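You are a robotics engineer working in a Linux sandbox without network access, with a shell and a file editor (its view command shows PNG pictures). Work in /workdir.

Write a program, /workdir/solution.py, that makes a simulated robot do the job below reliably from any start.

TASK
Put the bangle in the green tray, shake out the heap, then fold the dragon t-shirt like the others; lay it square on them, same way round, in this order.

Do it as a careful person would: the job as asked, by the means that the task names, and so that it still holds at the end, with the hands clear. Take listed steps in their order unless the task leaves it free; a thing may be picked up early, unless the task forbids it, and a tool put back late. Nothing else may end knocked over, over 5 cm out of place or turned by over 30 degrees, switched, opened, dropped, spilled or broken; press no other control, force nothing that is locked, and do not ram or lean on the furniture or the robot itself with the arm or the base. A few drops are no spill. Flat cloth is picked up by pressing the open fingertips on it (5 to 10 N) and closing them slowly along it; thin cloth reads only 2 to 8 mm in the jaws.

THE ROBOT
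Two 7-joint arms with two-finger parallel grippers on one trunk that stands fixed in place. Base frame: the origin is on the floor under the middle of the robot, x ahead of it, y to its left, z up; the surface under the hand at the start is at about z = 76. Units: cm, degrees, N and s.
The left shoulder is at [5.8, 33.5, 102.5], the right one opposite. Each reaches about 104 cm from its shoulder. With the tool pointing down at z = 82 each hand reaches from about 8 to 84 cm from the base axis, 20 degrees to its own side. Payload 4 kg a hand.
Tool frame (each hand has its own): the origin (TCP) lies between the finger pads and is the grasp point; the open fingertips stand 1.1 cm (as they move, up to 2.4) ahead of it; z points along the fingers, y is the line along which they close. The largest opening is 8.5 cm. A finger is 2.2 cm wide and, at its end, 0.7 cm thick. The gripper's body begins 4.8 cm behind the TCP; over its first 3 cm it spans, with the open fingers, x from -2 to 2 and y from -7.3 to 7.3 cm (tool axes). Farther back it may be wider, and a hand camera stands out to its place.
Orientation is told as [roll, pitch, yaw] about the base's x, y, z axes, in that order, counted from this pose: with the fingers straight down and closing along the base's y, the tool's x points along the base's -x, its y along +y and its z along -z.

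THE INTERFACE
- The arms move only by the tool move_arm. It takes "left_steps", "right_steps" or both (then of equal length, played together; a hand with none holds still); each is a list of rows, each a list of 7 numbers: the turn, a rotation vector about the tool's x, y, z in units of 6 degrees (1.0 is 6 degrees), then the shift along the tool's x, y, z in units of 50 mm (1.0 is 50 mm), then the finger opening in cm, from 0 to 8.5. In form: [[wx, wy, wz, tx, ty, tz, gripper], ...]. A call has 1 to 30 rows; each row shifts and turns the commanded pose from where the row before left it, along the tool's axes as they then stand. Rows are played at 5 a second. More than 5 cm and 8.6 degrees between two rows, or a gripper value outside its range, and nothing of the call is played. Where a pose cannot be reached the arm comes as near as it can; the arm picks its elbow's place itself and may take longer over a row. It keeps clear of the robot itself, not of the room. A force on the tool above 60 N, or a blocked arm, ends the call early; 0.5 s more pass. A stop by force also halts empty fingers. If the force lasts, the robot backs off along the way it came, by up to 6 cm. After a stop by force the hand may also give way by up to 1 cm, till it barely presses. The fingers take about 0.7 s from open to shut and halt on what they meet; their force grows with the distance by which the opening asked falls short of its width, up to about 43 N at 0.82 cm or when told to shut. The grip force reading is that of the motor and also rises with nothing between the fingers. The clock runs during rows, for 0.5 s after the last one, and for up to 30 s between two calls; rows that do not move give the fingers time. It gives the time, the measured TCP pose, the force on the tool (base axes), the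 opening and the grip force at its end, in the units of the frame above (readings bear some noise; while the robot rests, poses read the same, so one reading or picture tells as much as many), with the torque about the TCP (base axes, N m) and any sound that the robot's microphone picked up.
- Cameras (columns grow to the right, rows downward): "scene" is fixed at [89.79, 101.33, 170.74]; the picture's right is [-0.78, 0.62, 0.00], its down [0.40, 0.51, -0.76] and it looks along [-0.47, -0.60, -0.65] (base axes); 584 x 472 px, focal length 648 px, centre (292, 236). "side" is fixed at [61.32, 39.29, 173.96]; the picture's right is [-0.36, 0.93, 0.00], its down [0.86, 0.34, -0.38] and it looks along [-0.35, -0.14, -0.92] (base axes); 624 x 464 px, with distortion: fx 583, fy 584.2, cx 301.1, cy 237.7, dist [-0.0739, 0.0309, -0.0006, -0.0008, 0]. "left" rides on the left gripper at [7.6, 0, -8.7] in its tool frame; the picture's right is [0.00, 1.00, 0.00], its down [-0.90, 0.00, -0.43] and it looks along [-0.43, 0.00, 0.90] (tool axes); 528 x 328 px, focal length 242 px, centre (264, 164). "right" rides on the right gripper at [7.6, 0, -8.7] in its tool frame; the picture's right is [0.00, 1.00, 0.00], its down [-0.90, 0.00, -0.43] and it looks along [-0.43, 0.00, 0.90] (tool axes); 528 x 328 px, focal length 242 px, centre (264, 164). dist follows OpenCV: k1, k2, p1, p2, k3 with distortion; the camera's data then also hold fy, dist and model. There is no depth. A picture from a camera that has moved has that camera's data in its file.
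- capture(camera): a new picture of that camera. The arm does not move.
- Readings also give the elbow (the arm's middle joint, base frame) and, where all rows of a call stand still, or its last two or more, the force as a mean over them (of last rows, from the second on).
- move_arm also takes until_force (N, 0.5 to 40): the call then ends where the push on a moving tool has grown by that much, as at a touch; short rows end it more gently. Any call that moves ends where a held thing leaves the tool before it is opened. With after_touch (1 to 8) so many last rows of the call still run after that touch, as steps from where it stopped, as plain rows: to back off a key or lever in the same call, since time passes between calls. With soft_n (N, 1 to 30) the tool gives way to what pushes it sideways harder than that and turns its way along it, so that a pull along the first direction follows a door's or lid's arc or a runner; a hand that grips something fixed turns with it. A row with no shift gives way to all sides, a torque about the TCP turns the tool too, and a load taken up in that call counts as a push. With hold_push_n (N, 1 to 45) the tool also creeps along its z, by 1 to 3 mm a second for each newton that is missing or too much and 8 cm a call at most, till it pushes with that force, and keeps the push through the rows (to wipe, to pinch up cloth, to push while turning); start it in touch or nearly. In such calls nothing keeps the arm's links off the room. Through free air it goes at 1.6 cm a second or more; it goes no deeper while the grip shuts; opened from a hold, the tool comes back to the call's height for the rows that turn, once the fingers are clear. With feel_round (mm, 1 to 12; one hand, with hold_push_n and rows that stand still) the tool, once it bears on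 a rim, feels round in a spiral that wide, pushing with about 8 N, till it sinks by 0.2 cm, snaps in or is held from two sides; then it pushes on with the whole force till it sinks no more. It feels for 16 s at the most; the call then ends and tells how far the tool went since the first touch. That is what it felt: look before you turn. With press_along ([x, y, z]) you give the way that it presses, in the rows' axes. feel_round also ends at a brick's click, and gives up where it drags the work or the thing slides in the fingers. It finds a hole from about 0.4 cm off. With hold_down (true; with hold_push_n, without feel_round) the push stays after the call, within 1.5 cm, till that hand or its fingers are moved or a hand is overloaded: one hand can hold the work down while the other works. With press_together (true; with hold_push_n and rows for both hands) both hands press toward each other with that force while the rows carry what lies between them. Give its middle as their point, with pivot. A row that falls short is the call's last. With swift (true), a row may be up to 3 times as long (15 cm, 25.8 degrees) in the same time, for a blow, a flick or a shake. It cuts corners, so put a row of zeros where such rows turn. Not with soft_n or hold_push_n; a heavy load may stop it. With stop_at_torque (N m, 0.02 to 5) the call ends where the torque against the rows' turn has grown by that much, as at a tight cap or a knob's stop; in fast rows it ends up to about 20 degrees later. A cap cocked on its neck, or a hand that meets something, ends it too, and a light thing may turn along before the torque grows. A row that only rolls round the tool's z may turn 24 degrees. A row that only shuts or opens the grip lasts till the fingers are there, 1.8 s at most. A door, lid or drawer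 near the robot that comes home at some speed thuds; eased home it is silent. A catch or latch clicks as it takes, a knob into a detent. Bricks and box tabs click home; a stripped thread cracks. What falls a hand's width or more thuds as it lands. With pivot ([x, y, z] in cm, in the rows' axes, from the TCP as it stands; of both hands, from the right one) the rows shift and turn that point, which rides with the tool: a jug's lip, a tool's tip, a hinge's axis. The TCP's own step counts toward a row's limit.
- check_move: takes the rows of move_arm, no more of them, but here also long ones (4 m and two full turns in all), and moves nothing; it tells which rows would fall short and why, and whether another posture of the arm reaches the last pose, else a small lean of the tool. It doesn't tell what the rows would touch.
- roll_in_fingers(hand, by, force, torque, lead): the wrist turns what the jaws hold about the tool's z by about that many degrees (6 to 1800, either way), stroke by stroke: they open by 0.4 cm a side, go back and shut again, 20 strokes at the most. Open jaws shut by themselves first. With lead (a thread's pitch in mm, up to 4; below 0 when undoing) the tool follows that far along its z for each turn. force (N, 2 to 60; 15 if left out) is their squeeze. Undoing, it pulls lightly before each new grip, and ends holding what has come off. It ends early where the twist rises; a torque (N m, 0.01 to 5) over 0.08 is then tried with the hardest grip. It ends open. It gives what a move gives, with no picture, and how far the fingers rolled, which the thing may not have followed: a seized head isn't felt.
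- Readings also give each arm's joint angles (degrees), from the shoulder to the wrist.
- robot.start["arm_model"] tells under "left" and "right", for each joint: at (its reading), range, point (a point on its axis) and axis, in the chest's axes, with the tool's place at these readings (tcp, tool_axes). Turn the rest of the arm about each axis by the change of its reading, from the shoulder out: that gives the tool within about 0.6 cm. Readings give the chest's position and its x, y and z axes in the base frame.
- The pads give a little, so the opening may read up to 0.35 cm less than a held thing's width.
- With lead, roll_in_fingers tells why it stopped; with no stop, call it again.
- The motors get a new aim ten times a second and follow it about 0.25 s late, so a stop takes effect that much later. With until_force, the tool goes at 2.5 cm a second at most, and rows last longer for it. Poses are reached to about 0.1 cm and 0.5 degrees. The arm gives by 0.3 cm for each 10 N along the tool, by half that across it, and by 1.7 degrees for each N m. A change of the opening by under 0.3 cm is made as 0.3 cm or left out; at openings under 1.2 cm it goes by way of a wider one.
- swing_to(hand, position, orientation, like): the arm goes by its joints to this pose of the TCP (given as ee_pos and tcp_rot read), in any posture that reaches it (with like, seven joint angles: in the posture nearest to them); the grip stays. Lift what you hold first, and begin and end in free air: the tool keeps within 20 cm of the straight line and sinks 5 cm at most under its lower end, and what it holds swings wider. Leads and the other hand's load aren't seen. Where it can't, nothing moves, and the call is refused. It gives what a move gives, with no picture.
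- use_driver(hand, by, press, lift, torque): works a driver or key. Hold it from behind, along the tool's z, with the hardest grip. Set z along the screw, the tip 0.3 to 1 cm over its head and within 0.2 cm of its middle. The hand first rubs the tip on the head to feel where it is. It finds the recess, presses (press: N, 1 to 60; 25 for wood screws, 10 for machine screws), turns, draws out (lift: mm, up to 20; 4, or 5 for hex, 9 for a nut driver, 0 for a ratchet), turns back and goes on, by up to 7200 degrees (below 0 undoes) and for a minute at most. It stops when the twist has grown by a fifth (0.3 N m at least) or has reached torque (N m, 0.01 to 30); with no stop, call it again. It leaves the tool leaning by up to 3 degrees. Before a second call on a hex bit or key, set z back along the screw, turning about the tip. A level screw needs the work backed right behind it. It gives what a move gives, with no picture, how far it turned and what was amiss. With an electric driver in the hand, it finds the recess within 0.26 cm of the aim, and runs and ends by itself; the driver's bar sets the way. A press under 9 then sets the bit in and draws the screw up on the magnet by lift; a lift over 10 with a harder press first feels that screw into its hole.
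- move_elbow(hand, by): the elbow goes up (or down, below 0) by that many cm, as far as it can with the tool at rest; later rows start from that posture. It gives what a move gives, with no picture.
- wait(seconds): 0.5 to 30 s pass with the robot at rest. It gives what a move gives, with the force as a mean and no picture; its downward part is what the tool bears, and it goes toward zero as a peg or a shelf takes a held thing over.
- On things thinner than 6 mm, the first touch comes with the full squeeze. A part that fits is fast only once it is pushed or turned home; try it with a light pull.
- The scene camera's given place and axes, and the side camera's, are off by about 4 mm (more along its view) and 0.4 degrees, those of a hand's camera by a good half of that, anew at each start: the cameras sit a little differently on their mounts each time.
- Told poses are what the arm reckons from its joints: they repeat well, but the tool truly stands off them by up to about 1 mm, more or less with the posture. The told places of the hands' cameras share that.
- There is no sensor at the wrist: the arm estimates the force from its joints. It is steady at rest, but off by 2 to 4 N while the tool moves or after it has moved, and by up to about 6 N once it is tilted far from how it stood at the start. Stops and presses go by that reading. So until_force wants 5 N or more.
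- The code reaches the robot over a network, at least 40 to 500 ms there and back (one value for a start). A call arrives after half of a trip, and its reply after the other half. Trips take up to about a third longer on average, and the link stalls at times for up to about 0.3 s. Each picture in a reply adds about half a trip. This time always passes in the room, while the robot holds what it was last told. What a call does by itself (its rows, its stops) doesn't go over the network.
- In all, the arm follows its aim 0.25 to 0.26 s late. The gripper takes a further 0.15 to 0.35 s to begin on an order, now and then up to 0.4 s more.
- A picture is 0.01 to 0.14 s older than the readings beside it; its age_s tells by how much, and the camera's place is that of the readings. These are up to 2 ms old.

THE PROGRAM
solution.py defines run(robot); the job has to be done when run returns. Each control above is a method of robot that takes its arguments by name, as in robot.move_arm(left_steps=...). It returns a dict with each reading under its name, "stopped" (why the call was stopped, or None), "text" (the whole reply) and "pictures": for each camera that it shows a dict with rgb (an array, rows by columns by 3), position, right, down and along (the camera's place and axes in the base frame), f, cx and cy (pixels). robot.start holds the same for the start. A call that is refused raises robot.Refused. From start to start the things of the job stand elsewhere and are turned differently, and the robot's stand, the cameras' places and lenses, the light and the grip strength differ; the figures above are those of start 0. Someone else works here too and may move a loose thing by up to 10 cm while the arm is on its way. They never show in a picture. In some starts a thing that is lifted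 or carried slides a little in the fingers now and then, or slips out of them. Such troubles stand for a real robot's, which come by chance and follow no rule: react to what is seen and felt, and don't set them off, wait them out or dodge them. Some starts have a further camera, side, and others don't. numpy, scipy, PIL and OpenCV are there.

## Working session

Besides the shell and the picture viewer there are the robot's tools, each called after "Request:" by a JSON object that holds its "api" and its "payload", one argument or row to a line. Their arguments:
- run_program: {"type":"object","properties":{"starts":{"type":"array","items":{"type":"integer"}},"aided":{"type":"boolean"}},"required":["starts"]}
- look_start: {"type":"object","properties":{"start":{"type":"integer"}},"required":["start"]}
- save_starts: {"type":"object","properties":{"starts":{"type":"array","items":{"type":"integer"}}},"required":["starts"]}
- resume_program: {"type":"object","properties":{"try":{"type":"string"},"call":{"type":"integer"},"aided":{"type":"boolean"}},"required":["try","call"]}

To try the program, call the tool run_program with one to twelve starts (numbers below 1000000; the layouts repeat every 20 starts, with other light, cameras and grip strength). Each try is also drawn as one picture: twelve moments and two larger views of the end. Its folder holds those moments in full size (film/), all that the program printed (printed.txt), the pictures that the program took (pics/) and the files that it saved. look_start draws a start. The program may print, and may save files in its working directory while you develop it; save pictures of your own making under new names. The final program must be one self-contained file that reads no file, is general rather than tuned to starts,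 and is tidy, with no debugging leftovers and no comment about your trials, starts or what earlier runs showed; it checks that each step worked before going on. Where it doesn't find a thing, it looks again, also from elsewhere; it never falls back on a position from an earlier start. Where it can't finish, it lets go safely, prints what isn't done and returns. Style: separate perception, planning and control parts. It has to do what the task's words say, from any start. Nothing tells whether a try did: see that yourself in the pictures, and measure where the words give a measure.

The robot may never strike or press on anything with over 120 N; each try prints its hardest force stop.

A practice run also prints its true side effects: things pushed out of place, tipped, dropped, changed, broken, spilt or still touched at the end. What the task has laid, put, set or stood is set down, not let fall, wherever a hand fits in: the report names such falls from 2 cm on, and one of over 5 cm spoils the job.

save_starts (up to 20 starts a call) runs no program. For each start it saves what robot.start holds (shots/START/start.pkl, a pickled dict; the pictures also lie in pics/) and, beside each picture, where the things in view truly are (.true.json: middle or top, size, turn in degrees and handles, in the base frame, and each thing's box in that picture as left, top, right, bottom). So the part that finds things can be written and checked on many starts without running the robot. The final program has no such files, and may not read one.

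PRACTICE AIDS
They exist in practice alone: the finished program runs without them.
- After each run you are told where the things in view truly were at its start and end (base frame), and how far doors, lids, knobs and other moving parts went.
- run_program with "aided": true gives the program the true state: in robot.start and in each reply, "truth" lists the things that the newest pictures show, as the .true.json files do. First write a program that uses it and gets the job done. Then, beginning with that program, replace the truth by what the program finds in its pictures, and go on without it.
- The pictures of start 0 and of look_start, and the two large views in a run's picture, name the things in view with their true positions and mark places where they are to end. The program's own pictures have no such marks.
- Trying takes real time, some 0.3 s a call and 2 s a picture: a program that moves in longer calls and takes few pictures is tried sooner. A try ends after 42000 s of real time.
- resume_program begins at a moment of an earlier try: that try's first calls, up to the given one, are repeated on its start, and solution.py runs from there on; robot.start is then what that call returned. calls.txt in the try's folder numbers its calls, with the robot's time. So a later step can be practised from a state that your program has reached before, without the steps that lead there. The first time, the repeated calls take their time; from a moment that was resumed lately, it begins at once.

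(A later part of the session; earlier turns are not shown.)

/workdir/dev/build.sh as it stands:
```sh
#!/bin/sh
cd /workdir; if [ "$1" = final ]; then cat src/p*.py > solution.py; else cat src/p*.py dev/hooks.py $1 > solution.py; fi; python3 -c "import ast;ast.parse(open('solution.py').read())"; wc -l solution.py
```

View /workdir/tmp/m.png

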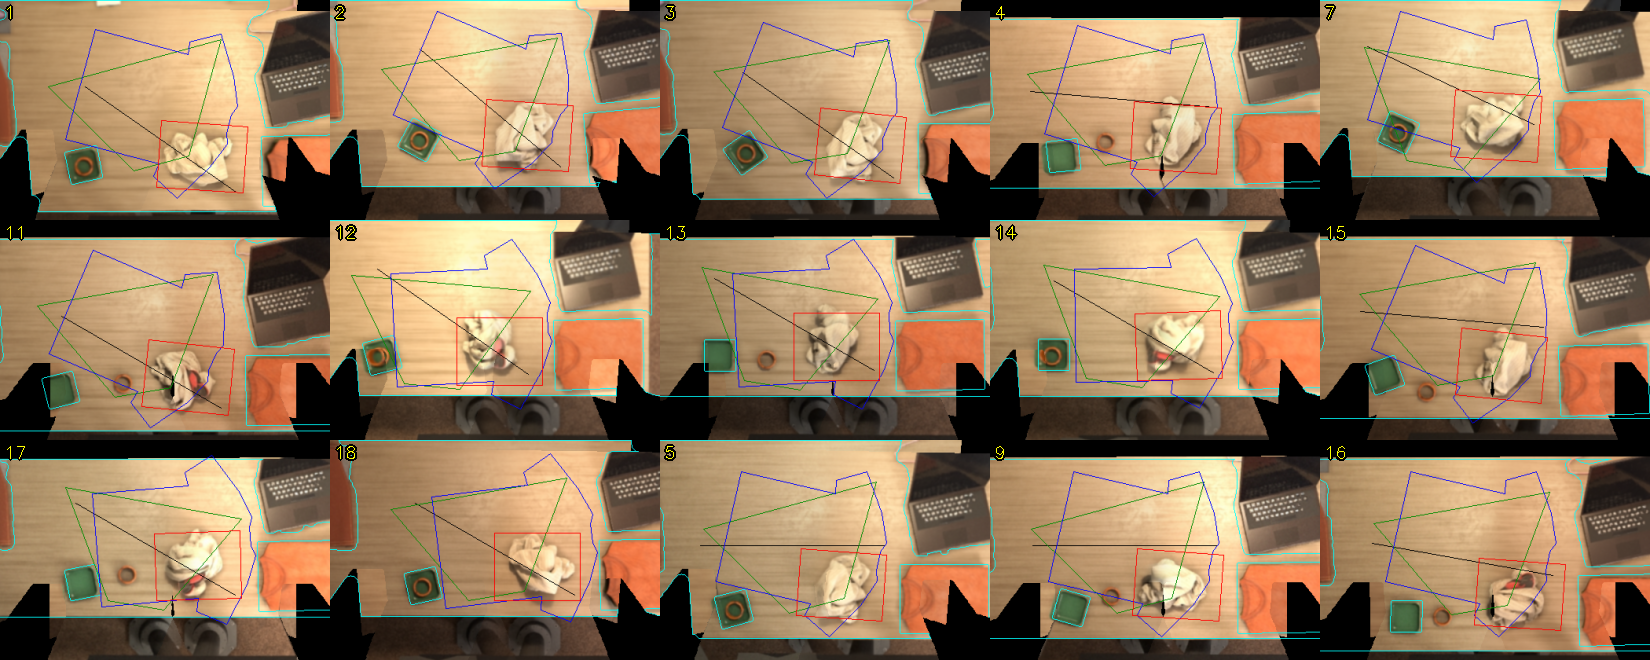

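```bash
cd /workdir && dev/build.sh && wc -l solution.py && cat src/p0_head.py src/p1_perception.py
```

```text
1421 solution.py
1421 solution.py
"""Bangle into the tray; shake out the heap; fold the t-shirt and lay it on the pile.

Lengths are in cm and angles in degrees, in the base frame. A place on the shirt is
(u, v): u runs across it from its middle line, v from the hem toward the collar.
"""
import re
from contextlib import suppress
from dataclasses import dataclass

import cv2
import numpy as np
from scipy import ndimage, optimize, stats
from scipy.spatial import KDTree
from scipy.spatial.transform import Rotation, Slerp

HANDS = ("left", "right")
TABLE = 76.0
BANGLE_RADIUS = 3.35
PILE_TOP, PILE_BULGE = TABLE + 4.0, (1.8, 0.5)

HALF_SHIRT = np.array([(24, 0), (24, 41), (29.5, 40), (36, 52), (20, 62), (8.3, 66.7), (4, 65.2)])
OUTLINE = np.vstack([HALF_SHIRT, HALF_SHIRT[::-1] * [-1, 1]])
SHIRT_LENGTH = HALF_SHIRT[:, 1].max()
PRINT_PLACE, PRINT_RADIUS = np.array([0, 42.0]), 10.3


class GiveUp(Exception):
    """A step cannot be finished."""


def norm(vector):
    return np.linalg.norm(vector, axis=-1)


def unit(angle):
    return np.array([np.cos(np.radians(angle)), np.sin(np.radians(angle))])


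def bearing(vector):
    return np.degrees(np.arctan2(vector[1], vector[0]))


def wrap(angle, period=360):
    return (angle + period / 2) % period - period / 2


# ---------------------------------------------------------------- perception

CELL = 1 / 3
ORIGIN = np.array([12.0, -78.0])
GRID = ORIGIN + CELL * np.moveaxis(np.indices((300, 504)), 0, -1)
OPEN_FINGER = np.array([(84, 190), (126, 190), (166, 243), (265, 272), (265, 330), (118, 330), (106, 294), (80, 232)])


def cells(points):
    """Map places as OpenCV points."""
    return np.round((np.asarray(points)[..., :2] - ORIGIN)[..., ::-1] / CELL).astype(np.int32)


def area(mask):
    return mask.sum() * CELL ** 2


def blur(image, sigma):
    return cv2.GaussianBlur(image.astype(np.float32), (0, 0), sigma / CELL)


def depth(mask):
    """How far each cell lies inside the mask."""
    return CELL * cv2.distanceTransform(mask.astype(np.uint8), cv2.DIST_L2, 5)


def grown(mask, by):
    return depth(~mask) <= by if by > 0 else depth(mask) > -by


def opened(mask, radius):
    return grown(grown(mask, -radius), radius)


def closed(mask, radius):
    return ndimage.binary_fill_holes(grown(grown(mask, radius), -radius) | mask)


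def patches(mask, least):
    """The connected parts of a mask from a given area on, largest first."""
    labels, _ = ndimage.label(mask)
    sizes = np.bincount(labels.ravel()) * CELL ** 2
    return [labels == k for k in np.argsort(-sizes) if k and sizes[k] >= least]


def filled(*polygons):
    mask = np.zeros(GRID.shape[:2], np.uint8)
    for polygon in polygons:
        cv2.fillPoly(mask, [cells(polygon)], 1)
    return mask > 0


def hull(mask):
    return cv2.convexHull(GRID[mask].astype(np.float32))[:, 0].astype(float)


def lookup(image, points):
    index = np.moveaxis((np.asarray(points)[..., :2] - ORIGIN) / CELL, -1, 0)
    values = ndimage.map_coordinates(image, index.reshape(2, -1), order=1, mode="nearest")
    return values.reshape(index.shape[1:])


class TopView:
    """A picture of an open hand's camera, redrawn as a map of log colours at one height."""

    def __init__(self, picture, height=TABLE + 0.3):
        self.height, self.camera = height, np.array(picture["position"])
        rays = np.dstack([GRID, np.full(GRID.shape[:2], height)]) - self.camera
        ahead = np.maximum(rays @ picture["along"], 1e-3)
        pixel = [(picture[centre] + picture["f"] * (rays @ picture[axis]) / ahead).astype(np.float32)
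                 for centre, axis in (("cx", "right"), ("cy", "down"))]
        free = np.ones(picture["rgb"].shape[:2], np.uint8)
        for side in (1, -1):
            cv2.fillPoly(free, [(OPEN_FINGER * [side, 1] + [picture["cx"], 0]).astype(np.int32)], 0)
        self.seen = grown(cv2.remap(free, *pixel, cv2.INTER_NEAREST) > 0, -0.7)
        rgb = cv2.remap(np.ascontiguousarray(picture["rgb"]), *pixel, cv2.INTER_LINEAR, borderMode=cv2.BORDER_REPLICATE)
        self.colour = np.log(blur(rgb, 0.25) + 8)
        self.light = self.colour.mean(-1)
        redness = self.colour[..., 0] - self.colour[..., 1]
        wood = self.seen & (self.light > np.median(self.light[self.seen])) & (np.abs(redness - 0.2) < 0.2)
        self.redness = redness - np.median(redness[wood]) if wood.any() else redness - 0.2

    def dark(self):
        return self.seen & (self.light < np.median(self.light[self.seen]) - 0.75)

    def coloured(self):
        return self.seen & (np.abs(self.redness) > 0.25)

    def things(self):
        slope = np.hypot(*np.gradient(blur(self.colour[..., 2], 0.5), CELL))
        return (slope > 0.13) & grown(self.seen, -0.7) | self.dark() | self.coloured()


def find_bangle(picture):
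    """The middle of the orange ring, or None."""
    view = TopView(picture, TABLE + 1.1)
    for patch in patches(opened(closed(view.seen & (view.redness > 0.18), 0.7), 1), 20):
        middle, radius = cv2.minEnclosingCircle(GRID[patch].astype(np.float32))
        round_ = 2.8 < radius < 5.5 and area(patch) > 0.7 * np.pi * radius ** 2
        if round_ and lookup(view.redness, middle) < 0.18:
            return GRID[patch].mean(0)
    return None


def find_held_bangle(picture, tip):
    """The middle of the bangle whose wall is between the fingertips, or None."""
    circle = BANGLE_RADIUS * unit(np.arange(0, 360, 10)).T
    match = np.max([lookup(1.0 * (TopView(picture, tip[2] + up).redness > 0.18), tip[:2] + circle[:, None] + circle).mean(1)
                    for up in (1, 3)], 0)
    return tip[:2] + circle[match.argmax()] if match.max() > 0.35 else None


def find_tray(picture):
    """Corners of the green tray's rim, or None unless all of it shows."""
    view = TopView(picture, TABLE + 2)
    for patch in patches(closed(view.seen & (view.redness < -0.23), 2.5), 40):
        box = cv2.minAreaRect(GRID[patch].astype(np.float32))
        if 9 < min(box[1]) and max(box[1]) < 20 and view.redness[patch].min() < -0.33 and view.seen[grown(patch, 0.5)].all():
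            return cv2.boxPoints(box).astype(float)
    return None


def follow_tray(picture, corners):
    """The tray's corners anew, from a near picture that may show only a part of it or none."""
    view = TopView(picture, TABLE + 2)
    green = view.seen & (view.redness < -0.25)
    wood = view.seen & (np.abs(view.redness) < 0.1) & (view.light > np.median(view.light[view.seen]) - 0.3)
    middle = corners.mean(0)
    body = GRID[filled(corners)][::5] - middle
    places = GRID[norm(GRID - middle) < 12]
    match = lookup(1.0 * green - wood, places[:, None] + body).mean(1) - 0.01 * norm(places - middle)
    return corners - middle + places[match.argmax()] if match.max() > 0.25 and norm(view.camera[:2] - middle) < 14 else corners


@dataclass
class Stack:
    """A folded garment: its middle, the bearing of its collar end and its size."""
    middle: np.ndarray
    heading: float
    length: float
    width: float

    def place(self, along, across):
        """The point that far from the folded end, and to the left of the middle line."""
        return self.middle + (along - self.length / 2) * unit(self.heading) + across * unit(self.heading + 90)

    def locate(self, points):
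        return (points[..., :2] - self.place(0, 0)) @ np.transpose([unit(self.heading), unit(self.heading + 90)])

    def corners(self):
        return np.array([self.place(a * self.length, b * self.width / 2) for a, b in ((0, 1), (0, -1), (1, -1), (1, 1))])


def box_round(mask, heading):
    """The rectangle round a mask, along its straight edges and nearest to a heading."""
    slope = np.gradient(blur(mask, 1))
    normals = slope[0] + 1j * slope[1]
    heading += wrap(np.angle((normals ** 4).sum(), deg=True) / 4 - heading, 90)
    axes = np.array([unit(heading), unit(heading + 90)])
    low, high = np.percentile(GRID[mask] @ axes.T, (0.1, 99.9), axis=0)
    return Stack((low + high) / 2 @ axes, heading, *(high - low + CELL))


def skyline(mask, origin, heading):
    """For each cm to the left of a line, how far ahead along it a mask reaches."""
    offsets = GRID[mask] - origin
    lefts = np.round(offsets @ unit(heading + 90)).astype(int)
    steps = np.unique(lefts)
    return steps, ndimage.maximum(offsets @ unit(heading), lefts - steps[0], steps - steps[0]) + CELL / 2


def find_neck(mask, origin, heading):
    """The middle of the neck, near a line along the shirt."""
    lefts, reach = (values[2:-2] for values in skyline(mask, origin, heading))
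    fits = []
    for middle in np.arange(-6, 6.1, 0.25):
        near = np.abs(lefts - middle) < 18
        rest = reach[near] - np.interp(np.abs(lefts[near] - middle), *HALF_SHIRT[:2:-1].T)
        fits.append((np.abs(rest - np.median(rest)).mean(), middle, np.median(rest) + SHIRT_LENGTH))
    _, left, ahead = min(fits)
    return origin + left * unit(heading + 90) + ahead * unit(heading)


def straight_edge(mask, origin, outward, half):
    """The ends, right one first, of the mask's edge that lies ahead of a point, and how far it bulges at most."""
    lefts, reach = skyline(mask, origin, outward)
    near = np.abs(lefts) <= half
    line = stats.theilslopes(reach[near], lefts[near], method="joint")[:2]
    ends = [origin + left * unit(outward + 90) + np.polyval(line, left) * unit(outward) for left in (-half, half)]
    return np.array(ends), (reach - np.polyval(line, lefts))[near].max()


def find_pile(picture, near):
    """The pile of coloured garments that lies nearest to a place, or None; its collar is told by the seams."""
    view = TopView(picture, PILE_TOP - 0.5)
    least = 0.2
    for _ in range(2):
        found = patches(opened(closed(view.seen & (view.redness > least), 0.4), 1.5), 400)
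        if not found:
            return None
        mask = min(found, key=lambda patch: norm(GRID[patch].mean(0) - near))
        least = 0.6 * np.median(view.redness[mask])
    seams = (blur(view.light, 1) - view.light)[grown(mask, -2.5)]
    collar = np.median(GRID[grown(mask, -2.5)][seams > np.percentile(seams, 98)], 0)
    top = box_round(mask, bearing(collar - GRID[mask].mean(0)))
    return Stack(top.middle, top.heading, top.length + PILE_BULGE[0], top.width + PILE_BULGE[1])


def patched(colour, known):
    """A colour map in which the unknown cells are filled in from the known ones."""
    small = cv2.resize(np.dstack([colour, np.ones(known.shape)]) * known[..., None], None, fx=1 / 6, fy=1 / 6,
                       interpolation=cv2.INTER_AREA)
    spread = sum(weight * cv2.GaussianBlur(small, (0, 0), sigma) for weight, sigma in ((1, 1.5), (0.02, 4), (1e-4, 16)))
    guess = cv2.resize(spread[..., :3] / (spread[..., 3:] + 1e-15), known.shape[::-1])
    return np.where(known[..., None], colour, guess)


@dataclass
class Sight:
    """Masks of the shirt, of its print and of all that a camera saw."""
    cloth: np.ndarray
    ink: np.ndarray
    seen: np.ndarray

    def inside(self, point, by=1.3):
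        """The nearest point that lies well on the cloth."""
        points = GRID[grown(self.cloth, -by)]
        return points[norm(points - point).argmin()]

    def end(self, heading):
        """A point just inside the cloth's farthest end in a direction."""
        points = GRID[self.cloth]
        return self.inside(points[(points @ unit(heading)).argmax()])

    def tips(self):
        """Points just inside the corners of the cloth's outline, the farthest from its middle first."""
        corners = cv2.approxPolyDP(hull(self.cloth).astype(np.float32), 3, True)[:, 0]
        return [self.inside(corner) for corner in corners[np.argsort(-norm(corners - GRID[self.cloth].mean(0)))]]

    def box(self, heading):
        return box_round(opened(self.cloth, 2), heading)


class Backdrop:
    """How the table looks from one place without the shirt, which lies within `hidden` in this view."""

    def __init__(self, view, edge, hidden):
        self.view = view
        on_top = GRID[..., 0] > edge + 1.7
        self.taken = closed(view.things() & on_top, 1) & ~hidden
        self.fixed = grown(self.taken, 1) | (GRID[..., 0] < edge)
        self.wood = view.seen & on_top & ~self.fixed & ~hidden
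        self.bare = patched(view.colour, self.wood)
        glare = np.maximum(blur(self.bare[..., 2], 2) - np.median(self.bare[self.wood, 2]), 0)
        self.weight = np.exp(-10 * glare) / (20 ** 2 + norm(GRID - view.camera[:2]) ** 2) ** 2

    def votes(self, picture):
        """Weighted votes of a later picture from the same place: seen, pale cloth, dark, and dark red."""
        view = TopView(picture, self.view.height)
        both = view.seen & self.view.seen
        change = view.colour - self.view.colour
        counts, bins = np.histogram(change[both & self.wood][:, 2], 100, (-1, 1))
        gain = np.median(change[both & self.wood & (np.abs(change[..., 2] - bins[counts.argmax()] - 0.01) < 0.04)], 0)
        same = self.fixed & (np.abs(change - gain).max(-1) < 0.25)
        red, green, blue = np.moveaxis(view.colour - gain - self.bare, -1, 0)
        pale = np.clip(blue / 0.4, -0.2, 1.2) * 0.4 + np.clip((blue - red) / 0.2, -0.5, 1.2) * 0.3 \
            + np.clip((green - red) / 0.1, -0.5, 1.2) * 0.3
        dark = ~same & (green < -0.2)
        return both * self.weight * np.array([both, pale * (~same & (green > -0.5)), dark, dark & (red - green > 0.2)])


def find_shirt(backdrops, pictures, without_ink):
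    """Masks of the shirt and of its print; the print is not looked for in `without_ink`."""
    votes = sum(backdrop.votes(picture) for backdrop, picture in zip(backdrops, pictures))
    pale, dark, red = votes[1:] / (votes[0] + 1e-20)
    cloth = opened(pale > 0.36, 0.6)
    ink = (dark > 0.5) & grown(opened((red > 0.5) & ~without_ink, 0.3), 4) & grown(cloth, PRINT_RADIUS + 1) & ~without_ink
    found = patches(closed(cloth | ink, 1.5), 100)
    if not found:
        raise GiveUp("the shirt is not to be seen")
    return Sight(found[0], ink & found[0], votes[0] > 0)


def find_on_pile(backdrop, picture):
    """The folded shirt on the pile, whose own colour must not pass for the print."""
    pale = find_shirt([backdrop], [picture], backdrop.view.seen)
    return find_shirt([backdrop], [picture], ~filled(hull(pale.cloth)))


class Table:
    """What is where on the table at the start."""

    def __init__(self, pictures):
        views = [TopView(picture) for picture in pictures]
        self.edge = self.near_edge(views)
        self.top = (GRID[..., 0] > self.edge) & closed(np.any([view.seen for view in views], 0), 3)
        self.heap = self.find_heap(views)
        self.backdrops = [Backdrop(view, self.edge, grown(self.heap, 5)) for view in views]
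        things = np.any([backdrop.taken for backdrop in self.backdrops], 0)
        bulky = opened(closed(np.any([view.dark() for view in views], 0) & things, 1), 4)
        for patch in patches(bulky, 250):
            things |= closed(things & grown(patch, 18), 7)
        things = opened(closed(things, 0.5), 1.2)
        self.taken = things & np.any(patches(things, 20), 0)

    @staticmethod
    def near_edge(views):
        light = np.ma.concatenate([np.ma.array(np.diff(blur(view.light, 0.4), axis=0), mask=~view.seen[:-1])
                                   for view in views], 1)
        step = np.ma.median(light, 1).filled(0)[:int(40 / CELL)]
        return ORIGIN[0] + CELL * (np.flatnonzero(step > 0.6 * step.max())[-1] - 0.5)

    def find_heap(self, views):
        things = np.any([view.things() for view in views], 0) & (GRID[..., 0] > self.edge + 1.7)
        coloured = np.any([view.coloured() for view in views], 0)
        bright = np.any([view.seen & (view.light > np.median(view.light[view.seen])) for view in views], 0)
        rumpled = closed(things & ~grown(opened(closed(coloured, 0.5), 3), 3), 2)
        found = [patch for patch in patches(opened(rumpled, 3), 200) if bright[patch].mean() > 0.35]
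        if not found:
            raise GiveUp("no heap is to be seen")
        return filled(hull(min(found, key=lambda patch: norm(GRID[patch].mean(0)))))

    def shirt(self, pictures):
        """The shirt, from pictures taken where the first ones were."""
        return find_shirt(self.backdrops, pictures, grown(self.taken, 1) | ~self.top)


def cut(polygon, normal, offset):
    """The part of a polygon on the inner side of a line."""
    beyond = polygon @ normal - offset
    following = np.roll(polygon, -1, 0)
    crosses = beyond * np.roll(beyond, -1) < 0
    share = beyond / np.where(crosses, beyond - np.roll(beyond, -1), 1)
    points = np.stack([polygon, polygon + share[:, None] * (following - polygon)], 1)
    return points[np.stack([beyond <= 0, crosses], 1)]


def mirrored(points, normal, offset):
    return points - 2 * (points @ normal - offset)[..., None] * normal


@dataclass
class Shirt:
    """A flat shirt with one straight fold: what lies beyond `crease` in the direction `flap` is turned over.

    `hem` is the middle of the hem, `heading` the bearing of the collar; u runs to the left of it."""
    hem: np.ndarray
    heading: float
    flap: float = 0.0
    crease: float = 99.0
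    misfit: float = 0.0
    face_up: bool = False

    def place(self, points):
        return self.hem + np.asarray(points) @ np.array([unit(self.heading + 90), unit(self.heading)])

    def beyond(self, point):
        return np.asarray(point) @ unit(self.flap) - self.crease

    def parts(self, polygon=OUTLINE):
        """Where the main part of a shape on the shirt lies, and where its turned part."""
        normal = unit(self.flap)
        turned = mirrored(cut(polygon, -normal, -self.crease), normal, self.crease)
        return self.place(cut(polygon, normal, self.crease)), self.place(turned)

    def print_parts(self):
        return self.parts(PRINT_PLACE + PRINT_RADIUS * unit(np.arange(0, 360, 20)).T)


class ShirtFit:
    """Fits the outline of a once folded shirt to what is seen."""
    MIDDLE = np.array([0, 33.0])

    def __init__(self, sight):
        self.sight, self.places = sight, GRID[1::3, 1::3].copy()
        self.cloth, self.ink, self.seen = (cv2.resize(mask.astype(np.float32), None, fx=CELL, fy=CELL, interpolation=cv2.INTER_AREA)
                                           for mask in (sight.cloth, sight.ink, sight.seen))

    def shirt(self, values):
        x, y, heading, flap, crease = values
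        shirt = Shirt(np.zeros(2), heading, flap, crease + self.MIDDLE @ unit(flap))
        shirt.hem = np.array([x, y]) - shirt.place(self.MIDDLE)
        return shirt

    def drawn(self, polygons):
        image = np.zeros(self.sight.cloth.shape, np.uint8)
        for polygon in filter(len, polygons):
            cv2.fillPoly(image, [cells(polygon)], 255)
        return cv2.resize(image, self.cloth.shape[::-1], interpolation=cv2.INTER_AREA) * np.float32(1 / 255)

    def misfit(self, values):
        shirt = self.shirt(values)
        surplus = (self.drawn(shirt.parts()) - self.cloth) * self.seen
        inward = shirt.crease - (self.places - shirt.hem) @ unit(shirt.heading + 90 - shirt.flap)
        wrong = (np.abs(surplus) * np.where((surplus > 0) & (inward < 10), 0.4, 1)).sum()
        if self.ink.any():
            wrong += 2 * (self.ink * (1 - self.drawn(shirt.print_parts()))).sum()
        return wrong / self.cloth.sum()

    def guesses(self):
        """Each way to fold the shirt, laid with its crease along each long side of the cloth."""
        corners = cv2.approxPolyDP(hull(self.sight.cloth).astype(np.float32), 2, True)[:, 0]
        sides = np.roll(corners, -1, 0) - corners
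        outward = [bearing(side) - 90 for side in sides[np.argsort(-norm(sides))[:3]]]
        middle, stage = GRID[self.sight.cloth].mean(0), GRID.mean((0, 1))
        for flap in range(0, 360, 10):
            for crease in (0, 4, 8, 12, 16, 21, 26, 36):
                moments = cv2.moments(self.drawn(self.shirt([*stage, 0, flap, crease]).parts()))
                offset = ORIGIN + CELL + np.array([moments["m01"], moments["m10"]]) / moments["m00"] - stage
                for side in outward:
                    heading = side - 90 + flap
                    yield np.array([*(middle - norm(offset) * unit(bearing(offset) + heading)), heading, flap, crease])

    def refined(self, guess):
        simplex = guess + np.vstack([np.zeros(5), np.diag([2, 2, 5, 7, 2])])
        return optimize.minimize(self.misfit, guess, method="Nelder-Mead",
                                 options={"initial_simplex": simplex, "xatol": 0.2, "fatol": 1e-3, "maxfev": 250})

    def shows_front(self, shirt):
        """Whether the main part lies face up, by where the print shows."""
        main, turned = (self.drawn([part]) for part in shirt.print_parts())
        covered = self.drawn(shirt.parts()[1:])
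        expected = [(False, 0 * main), (False, turned), (True, main), (True, main * (1 - covered))]
        return min(expected, key=lambda case: np.maximum(case[1] - self.ink, 6 * (self.ink - case[1])).sum())[0]

    def best(self):
        unlike = []
        for guess in sorted(self.guesses(), key=self.misfit):
            if len(unlike) < 14 and all(np.abs(wrap(guess[2:4] - other[2:4])).max() > 15 for other in unlike):
                unlike.append(guess)
        fits = [self.refined(guess) for guess in unlike]
        fit = self.refined(min(fits, key=lambda fit: fit.fun).x)
        shirt = self.shirt(fit.x)
        shirt.misfit, shirt.face_up = fit.fun, self.shows_front(shirt)
        return shirt
```

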